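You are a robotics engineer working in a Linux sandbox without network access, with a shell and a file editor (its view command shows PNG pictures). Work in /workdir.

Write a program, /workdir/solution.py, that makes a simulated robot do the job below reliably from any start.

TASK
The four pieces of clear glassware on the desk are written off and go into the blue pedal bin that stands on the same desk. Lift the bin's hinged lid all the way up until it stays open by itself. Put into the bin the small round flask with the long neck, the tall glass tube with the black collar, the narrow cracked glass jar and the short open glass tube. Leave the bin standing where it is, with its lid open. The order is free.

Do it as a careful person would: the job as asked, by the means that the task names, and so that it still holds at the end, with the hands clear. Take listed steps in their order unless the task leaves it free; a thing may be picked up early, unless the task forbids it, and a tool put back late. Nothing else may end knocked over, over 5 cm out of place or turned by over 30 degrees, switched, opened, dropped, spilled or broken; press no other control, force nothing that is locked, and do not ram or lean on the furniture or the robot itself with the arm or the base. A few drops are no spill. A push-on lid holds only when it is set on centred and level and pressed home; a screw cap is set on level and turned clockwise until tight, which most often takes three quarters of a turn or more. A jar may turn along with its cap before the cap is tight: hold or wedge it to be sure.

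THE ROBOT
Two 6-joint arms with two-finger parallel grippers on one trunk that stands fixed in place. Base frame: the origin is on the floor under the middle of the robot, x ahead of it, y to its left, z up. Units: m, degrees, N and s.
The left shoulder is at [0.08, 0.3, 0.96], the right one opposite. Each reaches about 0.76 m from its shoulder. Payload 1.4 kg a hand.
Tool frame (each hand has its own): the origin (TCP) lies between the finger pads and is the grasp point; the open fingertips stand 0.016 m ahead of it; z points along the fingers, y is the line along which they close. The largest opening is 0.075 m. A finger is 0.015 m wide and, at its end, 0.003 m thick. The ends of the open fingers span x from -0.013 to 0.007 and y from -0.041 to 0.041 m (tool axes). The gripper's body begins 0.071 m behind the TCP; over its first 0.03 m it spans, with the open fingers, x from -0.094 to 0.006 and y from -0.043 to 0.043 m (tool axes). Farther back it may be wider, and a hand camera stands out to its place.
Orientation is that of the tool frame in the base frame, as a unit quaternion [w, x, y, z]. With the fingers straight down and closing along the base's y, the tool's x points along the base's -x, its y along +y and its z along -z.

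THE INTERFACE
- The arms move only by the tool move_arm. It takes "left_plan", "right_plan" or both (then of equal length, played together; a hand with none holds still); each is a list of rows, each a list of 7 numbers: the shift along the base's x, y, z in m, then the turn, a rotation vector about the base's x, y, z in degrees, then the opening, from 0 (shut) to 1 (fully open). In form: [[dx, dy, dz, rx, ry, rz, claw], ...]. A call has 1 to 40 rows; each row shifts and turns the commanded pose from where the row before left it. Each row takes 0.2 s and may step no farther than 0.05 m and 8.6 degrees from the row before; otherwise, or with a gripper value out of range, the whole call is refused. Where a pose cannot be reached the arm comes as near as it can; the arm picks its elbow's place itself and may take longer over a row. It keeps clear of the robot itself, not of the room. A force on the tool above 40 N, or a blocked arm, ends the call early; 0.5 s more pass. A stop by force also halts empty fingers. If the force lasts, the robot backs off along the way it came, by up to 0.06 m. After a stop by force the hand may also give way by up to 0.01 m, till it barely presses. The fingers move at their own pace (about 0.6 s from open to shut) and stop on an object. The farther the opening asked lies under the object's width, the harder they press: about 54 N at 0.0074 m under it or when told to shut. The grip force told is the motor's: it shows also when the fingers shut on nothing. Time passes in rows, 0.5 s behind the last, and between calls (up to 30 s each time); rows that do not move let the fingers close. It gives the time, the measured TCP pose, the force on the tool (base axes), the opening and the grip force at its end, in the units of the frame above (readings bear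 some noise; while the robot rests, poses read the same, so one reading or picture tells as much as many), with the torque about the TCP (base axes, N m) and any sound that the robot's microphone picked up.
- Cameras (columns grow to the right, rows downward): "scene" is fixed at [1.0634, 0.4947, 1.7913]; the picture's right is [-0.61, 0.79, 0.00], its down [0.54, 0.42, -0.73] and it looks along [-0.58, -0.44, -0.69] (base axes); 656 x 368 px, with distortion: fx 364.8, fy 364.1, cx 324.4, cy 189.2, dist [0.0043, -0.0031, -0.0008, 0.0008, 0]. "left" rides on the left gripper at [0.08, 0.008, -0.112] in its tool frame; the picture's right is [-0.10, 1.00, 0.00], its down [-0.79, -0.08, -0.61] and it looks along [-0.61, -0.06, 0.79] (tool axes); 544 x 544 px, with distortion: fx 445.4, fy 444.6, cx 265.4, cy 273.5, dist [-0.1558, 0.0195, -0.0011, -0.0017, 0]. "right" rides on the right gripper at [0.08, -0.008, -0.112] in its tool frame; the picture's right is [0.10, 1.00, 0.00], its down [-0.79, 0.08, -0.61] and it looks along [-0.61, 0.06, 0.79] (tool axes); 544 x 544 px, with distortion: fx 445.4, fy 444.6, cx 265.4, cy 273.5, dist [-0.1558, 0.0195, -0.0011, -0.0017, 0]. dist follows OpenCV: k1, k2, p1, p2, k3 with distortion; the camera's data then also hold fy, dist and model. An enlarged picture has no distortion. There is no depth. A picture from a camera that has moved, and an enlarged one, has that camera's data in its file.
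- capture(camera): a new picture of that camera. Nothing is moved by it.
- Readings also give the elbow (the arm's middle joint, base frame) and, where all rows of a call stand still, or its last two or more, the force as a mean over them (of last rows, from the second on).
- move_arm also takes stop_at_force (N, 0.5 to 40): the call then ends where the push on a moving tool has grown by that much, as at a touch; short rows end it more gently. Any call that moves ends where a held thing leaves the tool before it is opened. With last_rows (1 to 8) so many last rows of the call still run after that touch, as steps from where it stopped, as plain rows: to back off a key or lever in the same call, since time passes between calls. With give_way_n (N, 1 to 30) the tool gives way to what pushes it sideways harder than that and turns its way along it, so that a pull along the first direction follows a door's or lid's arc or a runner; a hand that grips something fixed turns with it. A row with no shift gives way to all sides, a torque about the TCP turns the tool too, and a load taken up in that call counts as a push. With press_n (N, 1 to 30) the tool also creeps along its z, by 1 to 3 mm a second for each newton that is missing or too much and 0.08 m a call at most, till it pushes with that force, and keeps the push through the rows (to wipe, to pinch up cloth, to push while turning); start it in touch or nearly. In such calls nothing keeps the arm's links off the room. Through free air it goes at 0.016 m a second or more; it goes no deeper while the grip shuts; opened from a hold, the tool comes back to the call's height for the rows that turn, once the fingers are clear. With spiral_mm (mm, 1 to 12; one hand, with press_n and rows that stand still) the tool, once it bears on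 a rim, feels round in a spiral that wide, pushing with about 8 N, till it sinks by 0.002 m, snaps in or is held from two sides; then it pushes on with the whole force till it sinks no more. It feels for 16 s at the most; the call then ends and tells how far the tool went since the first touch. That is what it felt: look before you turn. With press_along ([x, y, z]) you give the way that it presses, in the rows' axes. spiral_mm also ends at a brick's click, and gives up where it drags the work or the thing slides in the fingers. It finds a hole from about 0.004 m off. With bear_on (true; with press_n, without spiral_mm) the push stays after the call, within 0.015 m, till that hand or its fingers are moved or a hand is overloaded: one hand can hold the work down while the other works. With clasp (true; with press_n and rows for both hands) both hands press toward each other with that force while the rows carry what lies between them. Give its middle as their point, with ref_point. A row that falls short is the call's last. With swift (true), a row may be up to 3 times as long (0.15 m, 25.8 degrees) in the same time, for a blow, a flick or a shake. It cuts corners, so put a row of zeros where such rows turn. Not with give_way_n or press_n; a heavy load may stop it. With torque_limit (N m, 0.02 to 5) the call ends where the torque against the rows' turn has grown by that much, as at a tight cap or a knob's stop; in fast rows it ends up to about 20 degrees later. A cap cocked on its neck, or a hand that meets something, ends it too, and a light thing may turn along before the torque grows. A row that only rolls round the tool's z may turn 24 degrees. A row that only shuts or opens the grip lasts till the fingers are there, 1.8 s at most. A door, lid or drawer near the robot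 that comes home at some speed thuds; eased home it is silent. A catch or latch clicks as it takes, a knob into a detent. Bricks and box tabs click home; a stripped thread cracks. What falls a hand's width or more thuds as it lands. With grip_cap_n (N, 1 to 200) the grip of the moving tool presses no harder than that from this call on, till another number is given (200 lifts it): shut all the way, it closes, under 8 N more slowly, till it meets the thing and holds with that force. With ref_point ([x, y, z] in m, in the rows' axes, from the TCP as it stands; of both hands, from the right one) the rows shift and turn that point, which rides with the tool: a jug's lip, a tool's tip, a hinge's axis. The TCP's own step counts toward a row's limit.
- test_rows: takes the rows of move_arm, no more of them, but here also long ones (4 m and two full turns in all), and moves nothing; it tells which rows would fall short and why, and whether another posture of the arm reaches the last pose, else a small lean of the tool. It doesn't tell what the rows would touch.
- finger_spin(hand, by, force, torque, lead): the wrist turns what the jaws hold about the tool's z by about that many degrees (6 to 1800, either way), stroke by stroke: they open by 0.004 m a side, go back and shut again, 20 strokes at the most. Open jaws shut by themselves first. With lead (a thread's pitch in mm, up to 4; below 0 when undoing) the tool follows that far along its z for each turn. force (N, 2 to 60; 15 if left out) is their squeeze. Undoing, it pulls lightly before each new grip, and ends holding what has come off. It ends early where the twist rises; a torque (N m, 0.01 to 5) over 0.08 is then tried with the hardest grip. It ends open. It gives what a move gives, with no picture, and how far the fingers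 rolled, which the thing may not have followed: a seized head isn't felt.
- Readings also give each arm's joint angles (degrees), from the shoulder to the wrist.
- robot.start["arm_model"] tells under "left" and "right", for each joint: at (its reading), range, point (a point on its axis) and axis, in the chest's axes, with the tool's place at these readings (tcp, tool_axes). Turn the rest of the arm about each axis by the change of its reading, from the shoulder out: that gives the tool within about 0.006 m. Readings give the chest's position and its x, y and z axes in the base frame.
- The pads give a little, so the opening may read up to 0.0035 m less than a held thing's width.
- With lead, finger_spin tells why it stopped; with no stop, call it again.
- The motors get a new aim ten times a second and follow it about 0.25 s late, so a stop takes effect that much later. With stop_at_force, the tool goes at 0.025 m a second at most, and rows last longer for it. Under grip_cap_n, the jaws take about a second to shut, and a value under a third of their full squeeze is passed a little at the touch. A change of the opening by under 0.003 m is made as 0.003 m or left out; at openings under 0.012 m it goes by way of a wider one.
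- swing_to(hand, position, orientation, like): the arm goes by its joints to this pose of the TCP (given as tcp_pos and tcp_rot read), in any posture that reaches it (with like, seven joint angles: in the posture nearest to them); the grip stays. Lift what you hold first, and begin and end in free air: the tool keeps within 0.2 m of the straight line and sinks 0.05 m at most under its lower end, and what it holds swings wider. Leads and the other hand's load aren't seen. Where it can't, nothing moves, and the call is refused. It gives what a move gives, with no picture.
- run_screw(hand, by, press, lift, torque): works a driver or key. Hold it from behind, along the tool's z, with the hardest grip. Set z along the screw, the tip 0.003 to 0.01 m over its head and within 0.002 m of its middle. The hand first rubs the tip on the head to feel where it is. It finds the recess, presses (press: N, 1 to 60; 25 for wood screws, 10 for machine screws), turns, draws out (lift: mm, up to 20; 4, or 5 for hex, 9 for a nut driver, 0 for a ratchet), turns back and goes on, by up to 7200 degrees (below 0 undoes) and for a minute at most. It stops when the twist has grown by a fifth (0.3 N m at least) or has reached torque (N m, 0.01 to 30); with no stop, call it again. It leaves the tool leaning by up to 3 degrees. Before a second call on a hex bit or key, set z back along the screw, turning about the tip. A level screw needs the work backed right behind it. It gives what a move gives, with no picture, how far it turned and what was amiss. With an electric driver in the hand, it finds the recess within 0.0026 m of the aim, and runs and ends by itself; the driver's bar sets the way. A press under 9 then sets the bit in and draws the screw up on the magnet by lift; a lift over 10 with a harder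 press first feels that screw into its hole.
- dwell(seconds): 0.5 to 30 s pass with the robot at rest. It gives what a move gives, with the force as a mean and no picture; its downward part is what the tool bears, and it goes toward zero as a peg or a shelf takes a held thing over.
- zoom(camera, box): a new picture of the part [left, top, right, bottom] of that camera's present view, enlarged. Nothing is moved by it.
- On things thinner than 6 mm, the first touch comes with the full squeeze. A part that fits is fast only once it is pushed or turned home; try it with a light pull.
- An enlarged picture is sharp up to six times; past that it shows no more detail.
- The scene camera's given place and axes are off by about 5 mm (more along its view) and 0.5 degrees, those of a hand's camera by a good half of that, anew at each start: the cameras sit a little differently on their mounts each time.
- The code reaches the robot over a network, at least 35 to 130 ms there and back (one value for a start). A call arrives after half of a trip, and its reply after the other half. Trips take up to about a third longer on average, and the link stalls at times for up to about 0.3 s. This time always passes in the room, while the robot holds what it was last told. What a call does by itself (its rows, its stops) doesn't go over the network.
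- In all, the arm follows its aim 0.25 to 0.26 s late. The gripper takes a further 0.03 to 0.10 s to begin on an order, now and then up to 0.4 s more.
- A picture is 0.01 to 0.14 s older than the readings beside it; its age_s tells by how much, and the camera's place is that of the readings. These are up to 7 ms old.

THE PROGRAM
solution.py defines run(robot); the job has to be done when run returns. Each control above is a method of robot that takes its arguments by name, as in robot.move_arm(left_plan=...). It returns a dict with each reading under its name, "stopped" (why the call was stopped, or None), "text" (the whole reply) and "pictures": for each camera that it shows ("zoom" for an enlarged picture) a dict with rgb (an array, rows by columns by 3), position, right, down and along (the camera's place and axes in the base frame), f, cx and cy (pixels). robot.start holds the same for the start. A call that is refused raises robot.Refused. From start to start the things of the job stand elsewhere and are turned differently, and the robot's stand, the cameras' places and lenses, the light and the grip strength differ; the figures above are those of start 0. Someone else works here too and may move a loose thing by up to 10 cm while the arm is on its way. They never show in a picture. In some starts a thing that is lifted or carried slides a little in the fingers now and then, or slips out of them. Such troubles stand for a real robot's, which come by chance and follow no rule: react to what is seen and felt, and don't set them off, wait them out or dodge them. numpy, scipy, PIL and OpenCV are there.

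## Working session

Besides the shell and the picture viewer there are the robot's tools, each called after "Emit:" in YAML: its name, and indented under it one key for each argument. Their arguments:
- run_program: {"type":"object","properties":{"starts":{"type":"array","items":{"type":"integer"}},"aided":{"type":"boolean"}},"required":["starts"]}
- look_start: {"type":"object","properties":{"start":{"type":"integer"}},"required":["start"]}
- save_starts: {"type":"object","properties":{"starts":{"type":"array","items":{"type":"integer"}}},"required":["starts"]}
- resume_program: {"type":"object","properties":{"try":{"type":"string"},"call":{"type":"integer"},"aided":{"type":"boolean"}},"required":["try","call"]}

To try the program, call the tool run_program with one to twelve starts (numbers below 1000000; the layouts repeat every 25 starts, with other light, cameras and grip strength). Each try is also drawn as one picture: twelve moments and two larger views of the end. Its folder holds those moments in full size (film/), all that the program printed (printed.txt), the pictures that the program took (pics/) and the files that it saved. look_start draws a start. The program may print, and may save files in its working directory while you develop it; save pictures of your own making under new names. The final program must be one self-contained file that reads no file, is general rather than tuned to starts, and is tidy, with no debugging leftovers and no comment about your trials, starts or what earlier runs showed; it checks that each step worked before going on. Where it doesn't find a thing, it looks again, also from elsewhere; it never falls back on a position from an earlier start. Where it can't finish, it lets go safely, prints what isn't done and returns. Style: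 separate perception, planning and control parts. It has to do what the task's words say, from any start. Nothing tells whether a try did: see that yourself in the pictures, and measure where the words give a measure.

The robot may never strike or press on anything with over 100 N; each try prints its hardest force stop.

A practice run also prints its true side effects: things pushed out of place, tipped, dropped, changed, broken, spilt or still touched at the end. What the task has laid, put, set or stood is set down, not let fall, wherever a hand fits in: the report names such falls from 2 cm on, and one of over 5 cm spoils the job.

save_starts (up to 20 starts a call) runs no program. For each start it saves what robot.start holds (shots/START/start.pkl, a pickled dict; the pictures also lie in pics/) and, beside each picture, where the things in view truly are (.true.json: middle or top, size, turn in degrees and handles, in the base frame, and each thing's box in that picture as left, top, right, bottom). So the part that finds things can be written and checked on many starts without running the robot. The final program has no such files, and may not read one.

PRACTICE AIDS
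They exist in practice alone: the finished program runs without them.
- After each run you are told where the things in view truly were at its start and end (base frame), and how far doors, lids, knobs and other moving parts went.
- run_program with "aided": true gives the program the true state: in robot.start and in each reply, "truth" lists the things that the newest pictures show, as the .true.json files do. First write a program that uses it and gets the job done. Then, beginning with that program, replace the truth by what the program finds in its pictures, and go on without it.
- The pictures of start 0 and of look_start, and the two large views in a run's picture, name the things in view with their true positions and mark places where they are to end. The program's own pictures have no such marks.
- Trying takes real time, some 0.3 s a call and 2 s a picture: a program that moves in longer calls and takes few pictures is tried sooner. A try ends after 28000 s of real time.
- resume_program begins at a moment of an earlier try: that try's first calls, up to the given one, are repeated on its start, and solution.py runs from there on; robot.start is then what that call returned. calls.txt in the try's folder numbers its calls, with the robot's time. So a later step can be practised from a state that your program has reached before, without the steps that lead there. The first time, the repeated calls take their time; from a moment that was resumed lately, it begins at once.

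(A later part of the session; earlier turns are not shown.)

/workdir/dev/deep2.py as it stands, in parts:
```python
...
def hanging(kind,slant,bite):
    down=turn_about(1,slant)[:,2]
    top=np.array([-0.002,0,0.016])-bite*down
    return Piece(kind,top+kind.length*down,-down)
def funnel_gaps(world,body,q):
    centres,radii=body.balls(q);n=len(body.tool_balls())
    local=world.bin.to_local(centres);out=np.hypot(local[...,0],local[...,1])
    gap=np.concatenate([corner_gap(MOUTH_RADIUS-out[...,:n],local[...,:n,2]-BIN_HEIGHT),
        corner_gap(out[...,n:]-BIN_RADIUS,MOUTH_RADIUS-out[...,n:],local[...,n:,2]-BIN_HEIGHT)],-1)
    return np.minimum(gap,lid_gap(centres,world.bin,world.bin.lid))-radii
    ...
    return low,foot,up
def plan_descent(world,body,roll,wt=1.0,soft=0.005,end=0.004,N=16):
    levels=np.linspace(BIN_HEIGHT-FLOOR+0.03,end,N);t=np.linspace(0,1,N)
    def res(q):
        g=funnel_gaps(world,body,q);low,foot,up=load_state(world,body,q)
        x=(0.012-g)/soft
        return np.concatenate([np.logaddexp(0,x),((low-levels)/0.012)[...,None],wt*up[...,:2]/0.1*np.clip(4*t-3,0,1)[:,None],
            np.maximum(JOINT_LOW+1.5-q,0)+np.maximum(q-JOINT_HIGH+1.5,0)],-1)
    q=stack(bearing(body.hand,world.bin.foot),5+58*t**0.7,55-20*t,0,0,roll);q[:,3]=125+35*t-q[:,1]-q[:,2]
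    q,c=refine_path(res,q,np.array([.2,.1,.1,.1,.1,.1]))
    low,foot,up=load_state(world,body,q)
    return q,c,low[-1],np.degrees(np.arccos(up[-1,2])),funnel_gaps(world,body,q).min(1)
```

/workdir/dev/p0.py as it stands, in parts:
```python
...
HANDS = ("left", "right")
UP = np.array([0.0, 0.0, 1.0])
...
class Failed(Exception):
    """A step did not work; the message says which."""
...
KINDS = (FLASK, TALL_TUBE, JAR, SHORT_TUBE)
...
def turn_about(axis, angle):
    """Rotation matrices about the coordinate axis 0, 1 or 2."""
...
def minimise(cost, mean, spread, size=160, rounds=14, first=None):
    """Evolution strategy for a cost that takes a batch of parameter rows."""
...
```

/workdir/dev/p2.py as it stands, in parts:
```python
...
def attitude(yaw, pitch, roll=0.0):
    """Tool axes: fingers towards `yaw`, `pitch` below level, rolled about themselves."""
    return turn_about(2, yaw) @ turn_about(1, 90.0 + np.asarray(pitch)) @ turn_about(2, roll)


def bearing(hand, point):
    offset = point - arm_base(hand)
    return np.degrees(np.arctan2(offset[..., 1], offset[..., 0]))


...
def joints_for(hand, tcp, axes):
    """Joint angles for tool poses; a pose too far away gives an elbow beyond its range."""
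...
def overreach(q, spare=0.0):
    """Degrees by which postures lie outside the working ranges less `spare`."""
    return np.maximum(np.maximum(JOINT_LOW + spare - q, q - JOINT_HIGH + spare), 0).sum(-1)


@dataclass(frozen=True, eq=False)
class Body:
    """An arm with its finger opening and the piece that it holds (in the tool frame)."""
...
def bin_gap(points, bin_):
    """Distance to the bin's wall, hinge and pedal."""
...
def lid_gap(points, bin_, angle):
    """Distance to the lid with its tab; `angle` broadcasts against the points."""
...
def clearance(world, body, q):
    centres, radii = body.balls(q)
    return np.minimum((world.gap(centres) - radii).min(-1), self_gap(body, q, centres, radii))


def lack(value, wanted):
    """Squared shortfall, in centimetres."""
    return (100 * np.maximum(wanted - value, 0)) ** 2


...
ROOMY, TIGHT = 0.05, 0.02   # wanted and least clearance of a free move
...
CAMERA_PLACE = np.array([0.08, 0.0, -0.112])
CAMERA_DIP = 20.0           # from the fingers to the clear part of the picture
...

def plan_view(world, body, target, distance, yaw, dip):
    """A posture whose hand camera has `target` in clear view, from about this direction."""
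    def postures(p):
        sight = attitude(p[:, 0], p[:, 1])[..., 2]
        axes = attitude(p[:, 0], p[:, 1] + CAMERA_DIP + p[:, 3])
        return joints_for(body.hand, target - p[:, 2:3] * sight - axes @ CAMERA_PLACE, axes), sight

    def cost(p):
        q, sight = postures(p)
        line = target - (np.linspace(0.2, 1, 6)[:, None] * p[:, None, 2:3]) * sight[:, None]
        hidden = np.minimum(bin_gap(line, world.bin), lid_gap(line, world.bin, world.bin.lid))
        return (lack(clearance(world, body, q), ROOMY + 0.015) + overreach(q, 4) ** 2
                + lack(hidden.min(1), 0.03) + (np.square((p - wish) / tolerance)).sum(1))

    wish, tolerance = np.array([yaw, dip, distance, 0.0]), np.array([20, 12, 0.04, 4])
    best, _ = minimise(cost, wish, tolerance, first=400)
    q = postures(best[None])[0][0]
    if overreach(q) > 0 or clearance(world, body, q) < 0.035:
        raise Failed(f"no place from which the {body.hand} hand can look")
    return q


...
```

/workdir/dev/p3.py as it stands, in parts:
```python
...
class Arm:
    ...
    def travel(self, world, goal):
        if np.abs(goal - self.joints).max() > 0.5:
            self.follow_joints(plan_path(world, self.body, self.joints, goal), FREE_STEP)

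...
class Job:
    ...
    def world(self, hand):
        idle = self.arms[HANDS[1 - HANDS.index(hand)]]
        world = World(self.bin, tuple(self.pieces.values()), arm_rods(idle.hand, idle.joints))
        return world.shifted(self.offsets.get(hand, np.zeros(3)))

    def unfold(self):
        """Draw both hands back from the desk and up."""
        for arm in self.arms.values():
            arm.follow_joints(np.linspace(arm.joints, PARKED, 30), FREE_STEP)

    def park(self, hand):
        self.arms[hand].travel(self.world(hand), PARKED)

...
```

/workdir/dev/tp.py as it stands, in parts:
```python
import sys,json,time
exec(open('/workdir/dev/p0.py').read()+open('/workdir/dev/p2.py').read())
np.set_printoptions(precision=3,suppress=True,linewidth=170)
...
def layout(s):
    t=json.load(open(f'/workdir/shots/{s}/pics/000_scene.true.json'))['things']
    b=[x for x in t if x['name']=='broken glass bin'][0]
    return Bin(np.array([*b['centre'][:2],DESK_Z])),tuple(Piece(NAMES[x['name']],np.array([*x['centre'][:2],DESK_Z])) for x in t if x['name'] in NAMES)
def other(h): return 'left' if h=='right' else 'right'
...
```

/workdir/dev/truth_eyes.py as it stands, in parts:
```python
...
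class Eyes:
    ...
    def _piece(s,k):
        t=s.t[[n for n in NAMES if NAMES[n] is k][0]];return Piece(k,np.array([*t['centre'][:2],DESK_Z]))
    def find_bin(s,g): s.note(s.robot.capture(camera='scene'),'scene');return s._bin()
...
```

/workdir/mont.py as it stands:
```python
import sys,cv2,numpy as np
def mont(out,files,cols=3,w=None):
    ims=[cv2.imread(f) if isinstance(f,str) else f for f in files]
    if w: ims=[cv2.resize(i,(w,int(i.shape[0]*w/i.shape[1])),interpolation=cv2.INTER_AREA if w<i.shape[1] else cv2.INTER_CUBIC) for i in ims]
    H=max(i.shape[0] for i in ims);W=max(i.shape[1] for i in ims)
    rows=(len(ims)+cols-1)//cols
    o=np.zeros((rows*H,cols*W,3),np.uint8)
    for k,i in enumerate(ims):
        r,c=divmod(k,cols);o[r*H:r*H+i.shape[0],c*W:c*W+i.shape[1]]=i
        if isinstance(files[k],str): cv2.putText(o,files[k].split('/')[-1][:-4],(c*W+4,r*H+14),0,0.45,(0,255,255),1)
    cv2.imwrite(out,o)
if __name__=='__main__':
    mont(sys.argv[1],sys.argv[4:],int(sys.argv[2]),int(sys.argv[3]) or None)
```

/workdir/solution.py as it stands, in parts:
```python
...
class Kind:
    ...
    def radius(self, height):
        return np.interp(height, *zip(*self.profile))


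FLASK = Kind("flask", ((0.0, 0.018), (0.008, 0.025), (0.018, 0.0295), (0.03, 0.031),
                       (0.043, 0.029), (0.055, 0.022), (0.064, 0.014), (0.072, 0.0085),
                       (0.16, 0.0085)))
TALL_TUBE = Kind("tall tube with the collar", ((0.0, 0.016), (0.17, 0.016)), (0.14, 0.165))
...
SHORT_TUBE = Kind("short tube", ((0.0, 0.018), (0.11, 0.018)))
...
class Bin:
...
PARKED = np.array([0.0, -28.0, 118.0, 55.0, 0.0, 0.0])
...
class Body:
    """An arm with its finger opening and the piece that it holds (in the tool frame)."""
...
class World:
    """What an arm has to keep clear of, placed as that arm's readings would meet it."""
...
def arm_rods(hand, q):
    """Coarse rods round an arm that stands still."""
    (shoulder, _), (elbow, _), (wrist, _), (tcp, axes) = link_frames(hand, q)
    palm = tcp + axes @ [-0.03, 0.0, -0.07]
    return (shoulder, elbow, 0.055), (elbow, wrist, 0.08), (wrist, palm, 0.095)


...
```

Emit:
resume_program:
  try: "runs/010_start3"
  call: 33
  aided: true

```text
start 3: the program ran to its end; ended at 266 s after 128 calls; force stops 0; side effects: corrosion tube was dropped, not set down; visc tube was dropped, not set down; corrosion tube was let fall 7 cm into its place; viscometer tube was let fall 8 cm into its place; picture: runs/014_start3/film.png
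truly, at the start (base frame, m): broken glass bin lid middle [0.59, -0.001, 1.093], turned to -0.0 degrees (shut 0.0, open 94.0); cracked jar middle [0.5, 0.214, 0.792], turned -137.0 degrees; broken glass bin middle [0.59, 0.0, 0.902], turned 0.0 degrees; volumetric flask middle [0.503, -0.203, 0.81], turned 109.0 degrees; corrosion tube middle [0.74, 0.316, 0.785], turned 114.0 degrees; viscometer tube middle [0.571, -0.352, 0.815], turned -51.0 degrees; broken glass bin pedal middle [0.59, -0.15, 0.769], turned to -0.0 degrees (shut 0.0, open 6.0)
truly, at the end (base frame, m): broken glass bin lid middle [0.659, 0.121, 1.204], turned to 94.0 degrees (shut 0.0, open 94.0); broken glass bin middle [0.621, -0.022, 0.902], turned -15.0 degrees; volumetric flask middle [0.503, -0.202, 0.81], turned 105.0 degrees; viscometer tube middle [0.629, -0.016, 0.839], turned -56.0 degrees; broken glass bin pedal middle [0.582, -0.167, 0.769], turned to -0.0 degrees (shut 0.0, open 6.0)
truly, parts that move: broken glass bin lid turns from 0 (shut) to 94 (open) degrees: -0 at the start, -0 to 94 on the way, 94 at the end; broken glass bin pedal turns from 0 (shut) to 6 (open) degrees: -0 at the start, -0 to -0 on the way, -0 at the end
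 1.6] 
  lift lag [-2.  0. -9.] rot [-0.  0.  0.] pred [ 0.502 -0.203  0.852] 1 true [0.503, -0.202, 0.81] 0 bin [0.587, 0.007, 0.902] 0 F [-0.7, 0.3, -4.4] 
  entry lag [-3. -1.  2.] rot [ 0. -1.  0.] pred [ 0.548 -0.003  1.179] 41 true [0.503, -0.202, 0.81] 0 bin [0.587, 0.007, 0.902] 0 F [-4.9, -3.9, -6.3] 
  5 lag [-2. -1.  5.] rot [ 0. -1. -0.] pred [ 0.557 -0.004  1.07 ] 35 true [0.503, -0.202, 0.81] 0 bin [0.587, 0.007, 0.902] 0 F [0.0, 0.6, 0.7] 
  9 lag [-0. -1.  1.] rot [ 0. -0. -0.] pred [ 0.553 -0.008  0.996] 32 true [0.503, -0.202, 0.81] 0 bin [0.587, 0.007, 0.902] 0 F [-0.1, -0.5, 0.6] 
  12 lag [-4. 11. 54.] rot [ 4. -5.  2.] pred [0.66  0.006 0.964] 17 true [0.503, -0.202, 0.81] 0 bin [0.642, 0.023, 0.902] 0 F [-7.5, -1.5, 7.7] 
  15 lag [ 7. 21. 85.] rot [  7. -10.   2.] pred [ 0.67  -0.003  0.949] 11 true [0.503, -0.202, 0.81] 0 bin [0.657, 0.026, 0.902] 0 F [-7.0, -1.2, 12.0] 
  open lag [ 7. 21. 85.] rot [  7. -10.   2.] pred [ 0.669 -0.003  0.949] 11 true [0.503, -0.202, 0.81] 0 bin [0.657, 0.026, 0.902] 0 F [-6.8, -1.9, 12.4] 
  end [0.503, -0.202, 0.81] 0 [0.615, -0.009, 0.902]
== viscometer tube right slant 60 fall 0.023 tilt 7 gap 0.0052 [30. 67. 23. 43. 29. 27.]
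 at grasp [1.5   0.205 1.032]
 grip 0.0299
  shut lag [-2.  0. -1.] rot [-0. -0.  0.] pred [ 0.571 -0.352  0.815] 0 true [0.571, -0.352, 0.815] 0 bin [0.615, -0.009, 0.902] 0 F [-3.9, 1.9, 0.9] 
  lift lag [ -4.   1. -17.] rot [0. 2. 0.] pred [ 0.566 -0.351  0.848] 2 true [0.567, -0.352, 0.847] 2 bin [0.615, -0.009, 0.902] 0 F [-0.8, 0.2, -3.0] 
  entry lag [ 1. -5. -4.] rot [-1.  0. -0.] pred [ 0.54  -0.009  1.178] 35 true [0.536, -0.002, 1.178] 36 bin [0.615, -0.009, 0.902] 0 F [0.3, 0.5, 0.0] 
  5 lag [ 0. -2. -7.] rot [-1.  1. -0.] pred [ 0.547 -0.007  1.064] 28 true [0.545, 0.0, 1.06] 29 bin [0.615, -0.009, 0.902] 0 F [0.0, -0.2, -0.1] 
  9 lag [-1. -3. -5.] rot [-0.  0. -1.] pred [ 0.536 -0.013  0.99 ] 27 true [0.551, -0.008, 0.979] 20 bin [0.615, -0.009, 0.902] 0 F [1.8, 1.2, 0.5] 
  12 lag [-7.  3. 53.] rot [ 3. -4.  2.] pred [0.658 0.008 0.967] 15 true [0.673, 0.012, 0.965] 17 bin [0.641, 0.0, 0.902] 0 F [-5.2, -0.4, 12.3] 
  15 lag [ 4. 20. 65.] rot [ 5. -8.  2.] pred [0.668 0.    0.929] 8 true [0.678, 0.004, 0.926] 10 bin [0.67, 0.004, 0.902] 0 F [-5.2, 1.4, 9.0] 
  open lag [ 5. 20. 66.] rot [ 5. -8.  2.] pred [0.669 0.    0.929] 8 true [0.676, 0.018, 0.84] 5 bin [0.671, 0.005, 0.902] 0 F [-9.3, -2.9, 7.7] 
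  end [0.629, -0.013, 0.839] 2 [0.621, -0.022, 0.902]
```

```bash
cd /workdir && head -24 runs/014_start3/printed.txt | cut -c1-200; ls runs/014_start3/pics | tr '\n' ' '
```

```text
== cracked jar left slant 60 fall 0.051 tilt 11 gap 0.0067 [-29.  67.  23.  48.  29.  32.]
 at grasp [-0.769  0.02   0.332]
 grip 0.0352
solution.py:948: RuntimeWarning: invalid value encountered in arccos
  print(' ',tag,'lag',((p-arm.aim[0])*1000).round(),'rot',Rotation.from_matrix(R@arm.aim[1].T).as_rotvec(degrees=True).round(),'pred',m,'%.0f'%np.degrees(np.arccos(up[2])),'true',t.get('centre'),t.get
  shut lag [ 0. -0.  4.] rot [-0. -1.  0.] pred [0.5   0.214 0.792] nan true [0.5, 0.215, 0.793] 0 bin [0.591, 0.002, 0.902] 0 F [-2.3, 0.6, 2.3] 
  lift lag [-3.  0. -9.] rot [0. 1. 0.] pred [0.495 0.215 0.829] 2 true [0.495, 0.216, 0.829] 2 bin [0.591, 0.002, 0.902] 0 F [1.3, -0.8, -5.5] 
  entry lag [-2.  1. -1.] rot [-0.  1.  0.] pred [ 0.532 -0.036  1.164] 30 true [0.525, -0.035, 1.159] 29 bin [0.591, 0.002, 0.902] 0 F [-7.5, 4.2, -6.4] 
  5 lag [-3. -1. -3.] rot [-0.  1. -0.] pred [ 0.569 -0.035  1.047] 30 true [0.562, -0.034, 1.041] 29 bin [0.591, 0.002, 0.902] 0 F [6.1, -5.8, 4.1] 
  9 lag [-2. -1.  4.] rot [ 0. -0. -0.] pred [ 0.635 -0.053  0.963] 23 true [0.625, -0.05, 0.955] 22 bin [0.591, 0.002, 0.902] 0 F [-5.8, 3.7, -2.7] 
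  12 lag [-1.  0. -2.] rot [0. 0. 0.] pred [ 0.618 -0.058  0.889] 13 true [0.609, -0.054, 0.884] 13 bin [0.591, 0.002, 0.902] 0 F [-5.6, 4.3, -1.3] 
  15 lag [ 2. -2. 16.] rot [-1. -1.  0.] pred [ 0.593 -0.065  0.883] 11 true [0.581, -0.058, 0.877] 12 bin [0.591, 0.002, 0.902] 0 F [-7.2, 3.3, 1.3] 
  open lag [ 2. -2. 15.] rot [-1. -1.  0.] pred [ 0.592 -0.066  0.882] 11 true [0.583, -0.043, 0.818] 4 bin [0.591, 0.002, 0.902] 0 F [1.6, -1.8, 2.5] 
  end [0.575, -0.041, 0.816] 0 [0.587, 0.007, 0.902]
== corrosion tube left slant 60 fall 0.062 tilt 12 gap 0.0053 [-29.  67.  23.  49.  29.  35.]
 at grasp [0.556 0.2   1.732]
 grip 0.0329
  shut lag [ 4. -1. 11.] rot [-0. -1.  0.] pred [0.74  0.316 0.785] 0 true [0.74, 0.313, 0.785] 1 bin [0.587, 0.007, 0.902] 0 F [-1.5, -0.4, 2.0] 
  lift lag [ -5.  -2. -20.] rot [-0.  2. -0.] pred [0.729 0.316 0.803] 3 true [0.729, 0.313, 0.802] 3 bin [0.587, 0.007, 0.902] 0 F [-0.7, 0.5, -4.4] 
  entry lag [-0. -1. -3.] rot [-0.  1. -0.] pred [ 0.569 -0.054  1.157] 36 true [0.563, -0.051, 1.145] 35 bin [0.587, 0.007, 0.902] 0 F [5.0, -3.3, 3.2] 
  5 lag [-2. -2.  1.] rot [-1.  1. -0.] pred [ 0.595 -0.046  1.05 ] 35 true [0.587, -0.042, 1.042] 35 bin [0.587, 0.007, 0.902] 0 F [-5.2, 2.0, -2.3] 
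  9 lag [-1. -1. -4.] rot [ 1.  0. -0.] pred [ 0.63  -0.057  0.952] 21 true [0.619, -0.05, 0.942] 21 bin [0.587, 0.007, 0.902] 0 F [2.5, -2.5, 0.6] 
  12 lag [ 1. -1.  6.] rot [-0. -1. -0.] pred [ 0.615 -0.061  0.898] 15 true [0.605, -0.053, 0.891] 16 bin [0.587, 0.007, 0.902] 0 F [-0.7, 0.3, 1.9] 
  15 lag [ 1. -1. 13.] rot [-1. -1.  0.] pred [ 0.589 -0.064  0.886] 13 true [0.58, -0.056, 0.883] 15 bin [0.587, 0.007, 0.902] 0 F [5.7, -4.4, 1.4] 
043_scene.json 043_scene.png 044_scene.json 044_scene.png 048_left.json 048_left.png 053_left.json 053_left.png 054_scene.json 054_scene.png 056_scene.json 056_scene.png 059_scene.json 059_scene.png 060_left.json 060_left.png 062_scene.json 062_scene.png 063_left.json 063_left.png 065_scene.json 065_scene.png 066_left.json 066_left.png 068_scene.json 068_scene.png 069_left.json 069_left.png 071_scene.json 071_scene.png 072_left.json 072_left.png 074_scene.json 074_scene.png 077_scene.json 077_scene.png 078_left.json 078_left.png 083_left.json 083_left.png 089_left.json 089_left.png 090_scene.json 090_scene.png 092_scene.json 092_scene.png 096_scene.json 096_scene.png 097_left.json 097_left.png 099_scene.json 099_scene.png 100_left.json 100_left.png 102_scene.json 102_scene.png 103_left.json 103_left.png 105_scene.json 105_scene.png 106_left.json 106_left.png 108_scene.json 108_scene.png 109_left.json 109_left.png 111_scene.json 111_scene.png 113_scene.json 113_scene.png 114_left.json 114_left.png 119_right.json 119_right.png 124_right.json 124_right.png 125_scene.json 125_scene.png 127_scene.json 127_scene.png 129_scene.json 129_scene.png 130_right.json 130_right.png 132_scene.json 132_scene.png 133_right.json 133_right.png 135_scene.json 135_scene.png 136_right.json 136_right.png 138_scene.json 138_scene.png 139_right.json 139_right.png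 141_scene.json 141_scene.png 142_right.json 142_right.png 144_scene.json 144_scene.png 146_scene.json 146_scene.png 147_right.json 147_right.png 152_right.json 152_right.png 156_right.json 156_right.png 157_scene.json 157_scene.png 159_scene.json 159_scene.png 161_scene.json 161_scene.png 162_right.json 162_right.png 164_scene.json 164_scene.png 165_right.json 165_right.png 167_scene.json 167_scene.png 168_right.json 168_right.png 170_scene.json 170_scene.png 171_right.json 171_right.png 173_scene.json 173_scene.png 174_right.json 174_right.png 176_scene.json 176_scene.png 178_scene.json 178_scene.png 179_right.json 179_right.png 
```

```bash
cd /workdir && sed -n 25,31p runs/014_start3/printed.txt | cut -c1-160; cd runs/014_start3/pics && python3 ../../../mont.py ../../../tmp/m.png 4 380 048_left.png 053_left.png 060_left.png 063_left.png 066_left.png 069_left.png 072_left.png 078_left.png 119_right.png 124_right.png 136_right.png 139_right.png
```

```text
  open lag [ 2. -2. 17.] rot [-1. -2.  0.] pred [ 0.591 -0.065  0.89 ] 13 true [0.575, -0.038, 0.809] 1 bin [0.587, 0.007, 0.902] 0 F [-9.3, 3.2, 0.5] 
  end [0.575, -0.039, 0.809] 0 [0.587, 0.007, 0.902]
== volumetric flask right slant 60 fall 0.027 tilt 9 gap 0.0080 [30. 67. 23. 45. 30. 31.]
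 at grasp [-0.069  0.68  -0.168]
 grip 0.0
  shut lag [-2.  0. -1.] rot [-0. -0.  0.] pred [ 0.503 -0.203  0.81 ] nan true [0.506, -0.202, 0.811] 2 bin [0.587, 0.007, 0.902] 0 F [-1.8, 0.3, 1.6] 
  lift lag [-2.  0. -9.] rot [-0.  0.  0.] pred [ 0.502 -0.203  0.852] 1 true [0.503, -0.202, 0.81] 0 bin [0.587, 0.007, 0.902] 0 F [-0.7, 0.3, -4.4] 
```

View /workdir/tmp/m.png

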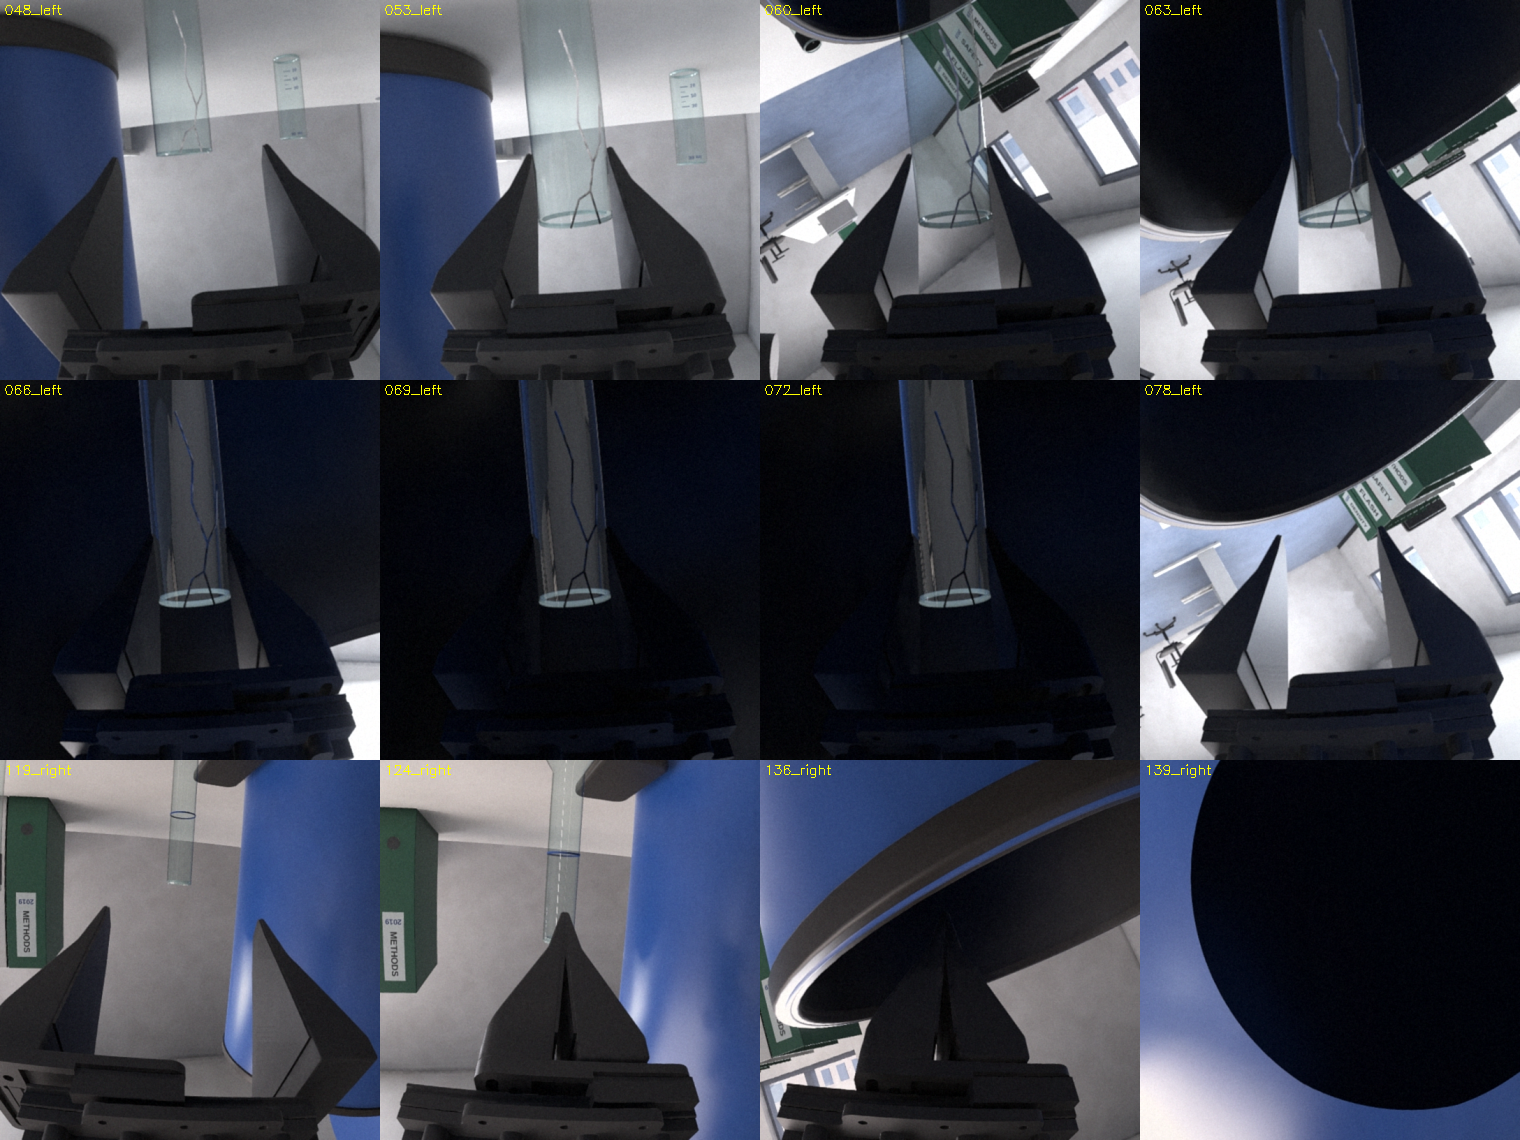

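```bash
cd /workdir && python3 - <<'EOF'
import pickle,numpy as np
for run in('010','011'):
    L=pickle.load(open(f'runs/{run}_start3/log.pkl','rb'));prev={}
    for i,e in enumerate(L):
        for n,t in e['truth'].items():
            if 'bin' in n: continue
            v=(tuple(t['centre']),t.get('tilt'))
            if prev.get(n)!=v and np.hypot(t['centre'][0]-.59,t['centre'][1])<0.12 and t['centre'][2]<1.13: print(run,i,e['tag'],n,v)
            prev[n]=v
EOF
cat runs/011_start3/printed.txt | cut -c1-400
```

```text
010 25 bin viscometer tube ((0.548, -0.01, 1.038), 4)
010 26 scene viscometer tube ((0.622, -0.01, 0.769), 90)
010 38 bin cracked jar ((0.551, 0.028, 1.037), 10)
010 39 scene cracked jar ((0.624, 0.031, 0.771), 91)
010 39 scene viscometer tube ((0.622, -0.011, 0.769), 90)
010 46 bin volumetric flask ((0.547, -0.017, 1.036), 1)
010 47 scene cracked jar ((0.631, 0.03, 0.771), 91)
010 47 scene volumetric flask ((0.588, 0.057, 0.773), 99)
010 54 bin corrosion tube ((0.548, 0.022, 1.072), 3)
011 8 bin cracked jar ((0.545, -0.014, 1.062), 7)
011 9 piece cracked jar ((0.519, -0.029, 0.819), 19)
011 15 bin volumetric flask ((0.547, 0.022, 1.001), 3)
cracked jar right grip 0.0345 22.9
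released thud [-3.  1. -3.]
[ 0.5546 -0.0158  1.078 ] [('cracked jar', [0.519, -0.029, 0.819], 19, [0.753, 0.885]), ('volumetric flask', [0.503, -0.203, 0.81], 0, [0.73, 0.89]), ('corrosion tube', [0.74, 0.316, 0.785], 0, [0.73, 0.84]), ('viscometer tube', [0.571, -0.352, 0.815], 0, [0.73, 0.9])]
flask left grip 0.014 24.4
released thud [-2. -1.  3.]
[0.5509 0.0159 1.0902] [('cracked jar', [0.519, -0.03, 0.819], 19, [0.753, 0.885]), ('volumetric flask', [0.545, 0.025, 0.834], 0, [0.754, 0.914]), ('corrosion tube', [0.74, 0.316, 0.785], 0, [0.73, 0.84]), ('viscometer tube', [0.571, -0.352, 0.815], 0, [0.73, 0.9])]
```

```bash
cd /workdir && python3 - <<'EOF'
s=open('dev/deep2.py').read()
s=s.replace("top=np.array([-0.002,0,0.016])-bite*down","top=np.array([-0.002,0,0.007])-(bite-0.009)*down")
s=s.replace("end=0.004,N=16","end=0.004,N=30").replace("np.array([.2,.1,.1,.1,.1,.1])","np.array([.6,.35,.25,.3,.3,.2])")
s=s.replace("funnel_gaps(world,body,q).min(1)\n","funnel_gaps(world,body,np.linspace(q[:-1],q[1:],4)).min((0,2))\n")
open('dev/deep2.py','w').write(s)
EOF
cat > dev/t.py <<'EOF'
exec(open('/workdir/dev/tp.py').read().split("if __name__")[0]+open('/workdir/dev/deep2.py').read())
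from collections import Counter
print(Counter(tuple(layout(s)[0].foot[:2].round(2).tolist()) for s in range(25)))
for h,bx,by,k in(('left',.59,.05,SHORT_TUBE),('right',.59,-.05,SHORT_TUBE),('left',.59,0,SHORT_TUBE),('right',.59,0,SHORT_TUBE),('left',.59,.05,FLASK),('right',.59,0,FLASK),('right',.59,0.05,FLASK),('right',.59,0.05,TALL_TUBE),('left',.64,.05,FLASK),('left',.64,.05,SHORT_TUBE)):
    w=World(Bin(np.array([bx,by,.73]),0,94),(),arm_rods(other(h),PARKED));print(h,bx,by,k.name)
    R=[];t=time.time()
    for al in(-30,-15,0,15,30,45,60):
      for roll in(-110,-40,40,110):
        body=Body(h,2*k.radius(1),hanging(k,al,0.017));q,c,low,tilt,g=plan_descent(w,body,roll,0.2)
        R.append((c,al,roll,low,tilt,g.min(),g[-1],q[-1].round()))
    R=sorted(R,key=lambda r:r[0])
    for fam in(0,1):
      for r in [r for r in R if (abs(r[7][5])>80)==fam][:1]: print('    c%.0f al%d r%d fall %.3f tilt %.0f gap %.4f %.4f'%r[:7],r[7],'%.1f'%(time.time()-t))
EOF
python3 dev/t.py; ls -l --time-style=full-iso runs/014_start3/{solution.py,film.png} solution.py
```

```text
Counter({(0.59, 0.05): 11, (0.59, 0.0): 3, (0.64, 0.05): 3, (0.59, 0.15): 2, (0.59, 0.1): 2, (0.59, -0.15): 2, (0.59, -0.25): 1, (0.59, -0.05): 1})
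left 0.59 0.05 short tube
    c46 al60 r110 fall 0.044 tilt 19 gap 0.0069 0.0069 [-25.  64.  30.  52.  27.  42.] 3.3
    c33 al-15 r110 fall 0.034 tilt 17 gap 0.0094 0.0094 [-28.  66.  25.  70.  -1. 114.] 3.3
right 0.59 -0.05 short tube
    c46 al60 r-110 fall 0.044 tilt 18 gap 0.0071 0.0071 [ 25.  64.  30.  54. -31. -49.] 3.5
    c33 al-15 r-110 fall 0.034 tilt 18 gap 0.0093 0.0093 [  28.   66.   26.   70.    1. -114.] 3.5
left 0.59 0 short tube
    c85 al60 r110 fall 0.056 tilt 17 gap 0.0048 0.0048 [-30.  67.  23.  49.  25.  38.] 3.5
    c138 al-15 r110 fall 0.051 tilt 28 gap 0.0002 0.0016 [-32.  67.  23.  63.   6. 114.] 3.5
right 0.59 0 short tube
    c189 al30 r40 fall 0.053 tilt 19 gap -0.0149 0.0028 [29. 67. 23. 51. 24. 48.] 4.9
    c116 al-15 r110 fall 0.051 tilt 28 gap 0.0017 0.0017 [ 28.  67.  23.  63.   7. 114.] 4.9
left 0.59 0.05 flask
    c9 al60 r110 fall 0.012 tilt 13 gap 0.0150 0.0150 [-25.  62.  32.  47.  31.  40.] 6.0
    c13 al-30 r110 fall 0.011 tilt 19 gap 0.0122 0.0122 [-29.  66.  24.  68. -11. 114.] 6.0
right 0.59 0 flask
    c17 al60 r-110 fall 0.021 tilt 13 gap 0.0119 0.0119 [ 30.  66.  24.  46. -28. -36.] 5.3
    c56 al-30 r110 fall 0.025 tilt 27 gap 0.0021 0.0021 [ 27.  66.  23.  62.  -5. 114.] 5.3
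right 0.59 0.05 flask
    c138 al60 r-110 fall 0.045 tilt 11 gap -0.0219 0.0031 [ 34.  66.  23.  38. -24. -29.] 5.3
    c260 al-30 r-110 fall 0.075 tilt 30 gap -0.0025 -0.0025 [  34.   64.   23.   57.    9. -114.] 5.3
right 0.59 0.05 tall tube with the collar
    c136 al60 r-110 fall 0.039 tilt 9 gap -0.0251 0.0044 [ 34.  66.  23.  36. -22. -25.] 5.2
    c209 al-30 r-40 fall 0.069 tilt 30 gap -0.0021 -0.0021 [  34.   64.   23.   56.   10. -114.] 5.2
left 0.64 0.05 flask
    c56 al60 r110 fall 0.041 tilt 11 gap 0.0040 0.0040 [-24.  67.  23.  38.  23.  29.] 4.7
    c217 al-30 r-40 fall 0.071 tilt 28 gap -0.0018 -0.0018 [ -23.   64.   23.   58.   11. -114.] 4.7
left 0.64 0.05 short tube
    c239 al60 r110 fall 0.078 tilt 16 gap -0.0109 -0.0004 [-24.  67.  23.  40.  20.  33.] 5.6
    c422 al-15 r-110 fall 0.080 tilt 35 gap -0.0089 -0.0089 [ -22.   67.   23.   56.   -8. -114.] 5.6
-rw-r--r-- 1 agent agent 1055731 1970-01-01 00:00:00.000000000 +0000 runs/014_start3/film.png
-rw-r--r-- 1 agent agent   43303 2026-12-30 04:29:38.762792320 +0000 runs/014_start3/solution.py
-rw-r--r-- 1 agent agent   43303 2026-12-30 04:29:02.246373691 +0000 solution.py
```

```bash
cd /workdir/runs/010_start3/pics && ls *right.png *left.png | tr '\n' ' '; python3 ../../../mont.py ../../../tmp/m.png 3 544 011_right.png 014_right.png 018_right.png 035_right.png ../../014_start3/pics/133_right.png ../../014_start3/pics/063_left.png
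```

```text
000_left.png 000_right.png 011_right.png 014_right.png 016_right.png 018_right.png 035_right.png 042_right.png 045_right.png 047_right.png 051_right.png 055_right.png 058_right.png 060_right.png 071_left.png 075_left.png 077_left.png 079_left.png 082_left.png 085_left.png 088_left.png 090_left.png 097_right.png 100_right.png 102_right.png 105_right.png 109_right.png 111_right.png 114_right.png 120_left.png 123_left.png 125_left.png 128_left.png 132_left.png 134_left.png 137_left.png 
```

View /workdir/tmp/m.png

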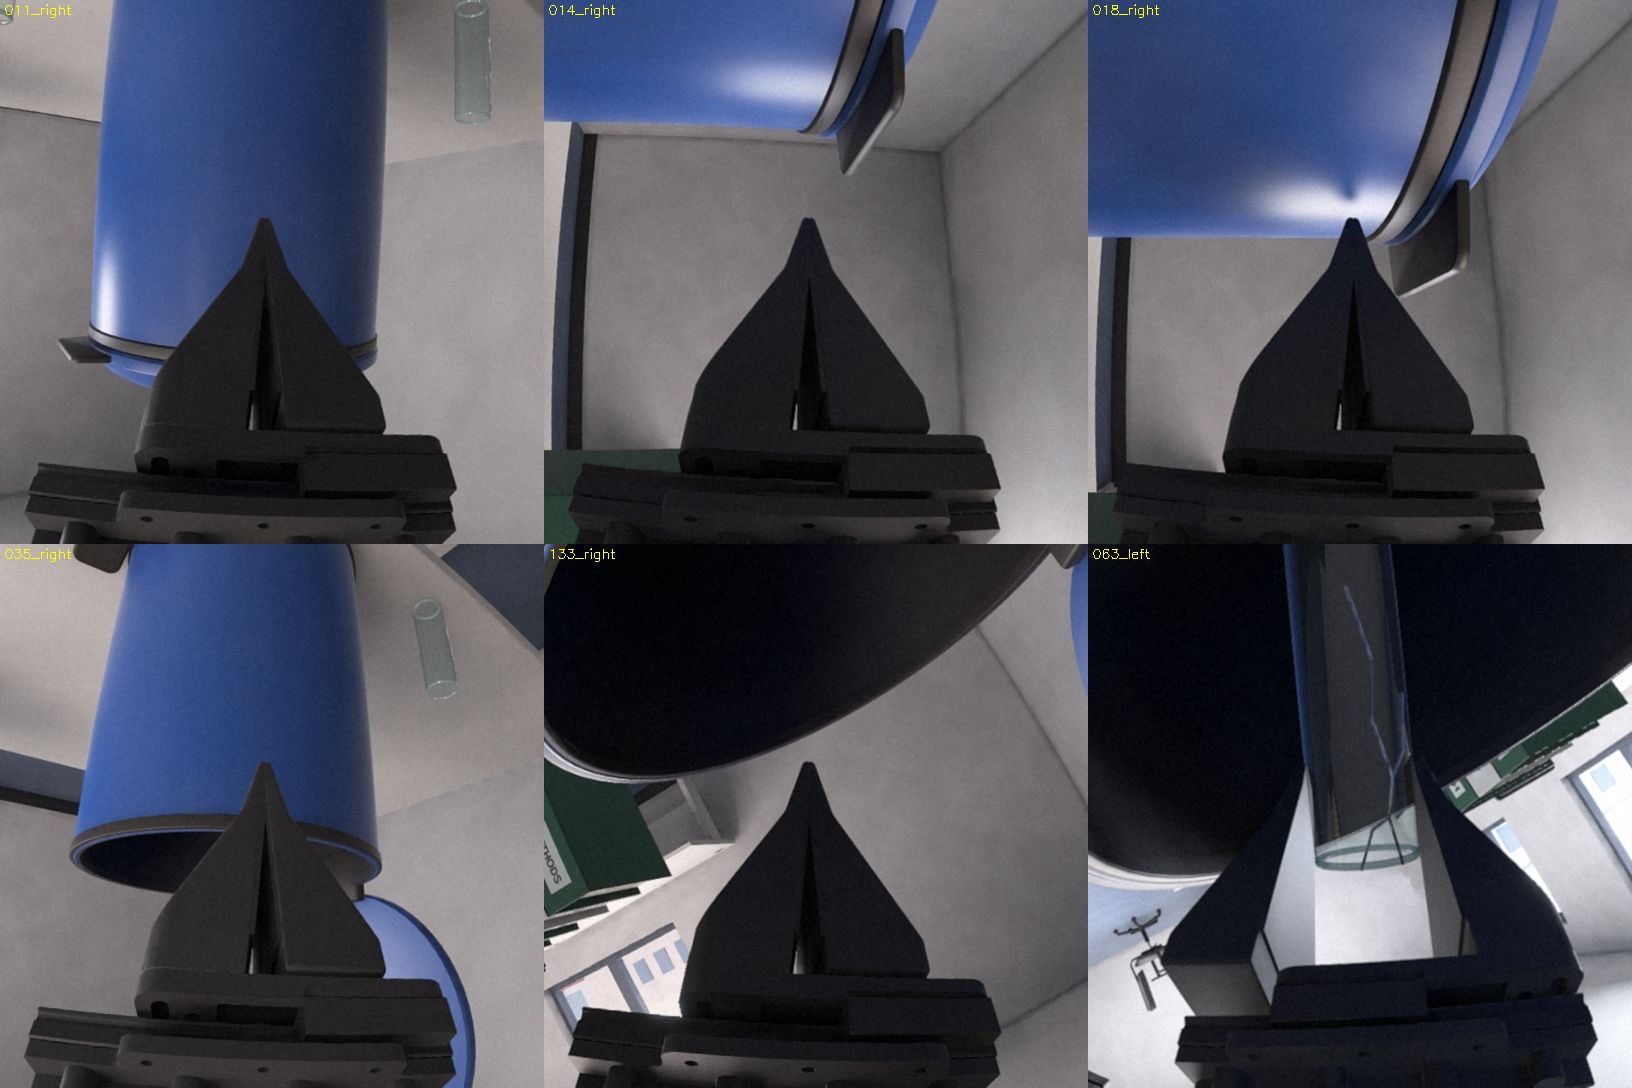

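```bash
cd /workdir && python3 - <<'EOF'
s=open('dev/p2.py').read()
a=s.index("def plan_view");b=s.index("@dataclass(frozen=True, eq=False)\nclass Grasp")
s=s[:a]+'''def plan_view(world, body, target, distance, yaw, dip, roll=0.0):
    """A posture whose hand camera has `target` in clear view, from about this direction."""
    def postures(p):
        sight = attitude(p[:, 0], p[:, 1], p[:, 3])
        axes = sight @ turn_about(1, CAMERA_DIP)
        camera = target - p[:, 2:3] * sight[..., 2]
        return joints_for(body.hand, camera - axes @ CAMERA_PLACE, axes), camera

    def cost(p):
        q, camera = postures(p)
        line = np.linspace(camera, target, 9, axis=1)[:, :6]
        hidden = np.minimum(bin_gap(line, world.bin), lid_gap(line, world.bin, world.bin.lid))
        return (lack(clearance(world, body, q), ROOMY + 0.015) + overreach(q, 8) ** 2
                + lack(hidden.min(1), 0.03) + (np.square((p - wish) / tolerance)).sum(1))

    wish, tolerance = np.array([yaw, dip, distance, roll]), np.array([20, 12, 0.04, 15])
    best, _ = minimise(cost, wish, tolerance, first=400)
    q = postures(best[None])[0][0]
    if overreach(q) > 0 or clearance(world, body, q) < 0.035:
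        raise Failed(f"no place from which the {body.hand} hand can look")
    return q


'''+s[b:]
open('dev/p2.py','w').write(s)
EOF
cat > dev/collect.py <<'EOF'
LOG=[]
def shot(robot,tag,cam,box=None,**kw):
    r=robot.capture(camera=cam) if box is None else robot.zoom(camera=cam,box=box)
    p=dict(r['pictures'][cam if box is None else 'zoom']);p['rgb']=cv2.imencode('.png',np.array(p['rgb']))[1]
    LOG.append(dict(tag=tag,cam=cam,pic=p,truth={t['name']:t for t in r.get('truth',[])},read={k:v for k,v in r.items() if k not in('pictures','truth')},**kw))
def run(robot):
    j=Job(robot);j.eyes.save=lambda:0;rng=np.random.default_rng(int(robot.start['pictures']['scene']['f']*1000))
    try:
        j.unfold();shot(robot,'scene','scene');j.bin=j.eyes.find_bin(None);b=j.bin;j.pieces={k:j.eyes._piece(k) for k in KINDS}
        c=robot.start['pictures']['scene']
        P=np.array([(x,b.foot[1]+y,z) for x in(0.45,0.78) for y in(-0.45,0.45) for z in(0.73,0.9)])-c['position']
        u=c['cx']+c['f']*(P@c['right'])/(P@c['along']);v=c['cy']+c['f']*(P@c['down'])/(P@c['along'])
        u0,u1,v0,v1=max(u.min(),0),min(u.max(),656),max(v.min(),0),min(v.max(),368)
        for a in np.linspace(u0,u1-218,int(np.ceil((u1-u0)/214))):
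            for d in np.linspace(v0,v1-122,int(np.ceil((v1-v0)/118))):
                shot(robot,'tile','scene',[int(max(a,0)),int(max(d,0)),int(max(a,0))+218,int(max(d,0))+122])
        for h in HANDS:
            arm=j.arms[h];w=j.world(h);side=1 if h=='left' else -1
            def look(tag,*a,**kw):
                try: arm.travel(w,plan_view(w,arm.body,*a))
                except Failed as e: print(tag,e);return
                shot(robot,tag,h,aim=arm.aim,reading={k:v for k,v in arm.reading.items() if k not in('pictures','truth')},**kw)
            for i in range(8):
                t=b.foot+rng.uniform(0.24,0.34)*UP
                look('bin',t,rng.uniform(0.3,0.45),bearing(h,t)+rng.uniform(-35,35),rng.uniform(0,40),rng.uniform(-100,100) if i>1 else 0)
            t=b.foot+[0,side*0.27,0.06];look('survey',t,0.48,bearing(h,t),35)
            for p in w.pieces:
                if (p.foot[1]-b.foot[1])*side>0:
                    look('near',p.middle,0.32,bearing(h,p.foot),25,kind=p.kind.name)
            j.park(h)
    finally:
        pickle.dump(dict(log=LOG,truth=j.eyes.t,model=robot.start['arm_model']),open('data.pkl','wb'))
EOF
cat dev/p0.py dev/truth_eyes.py dev/p2.py dev/p3.py dev/collect.py > solution.py
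```

```text
(no output)
```

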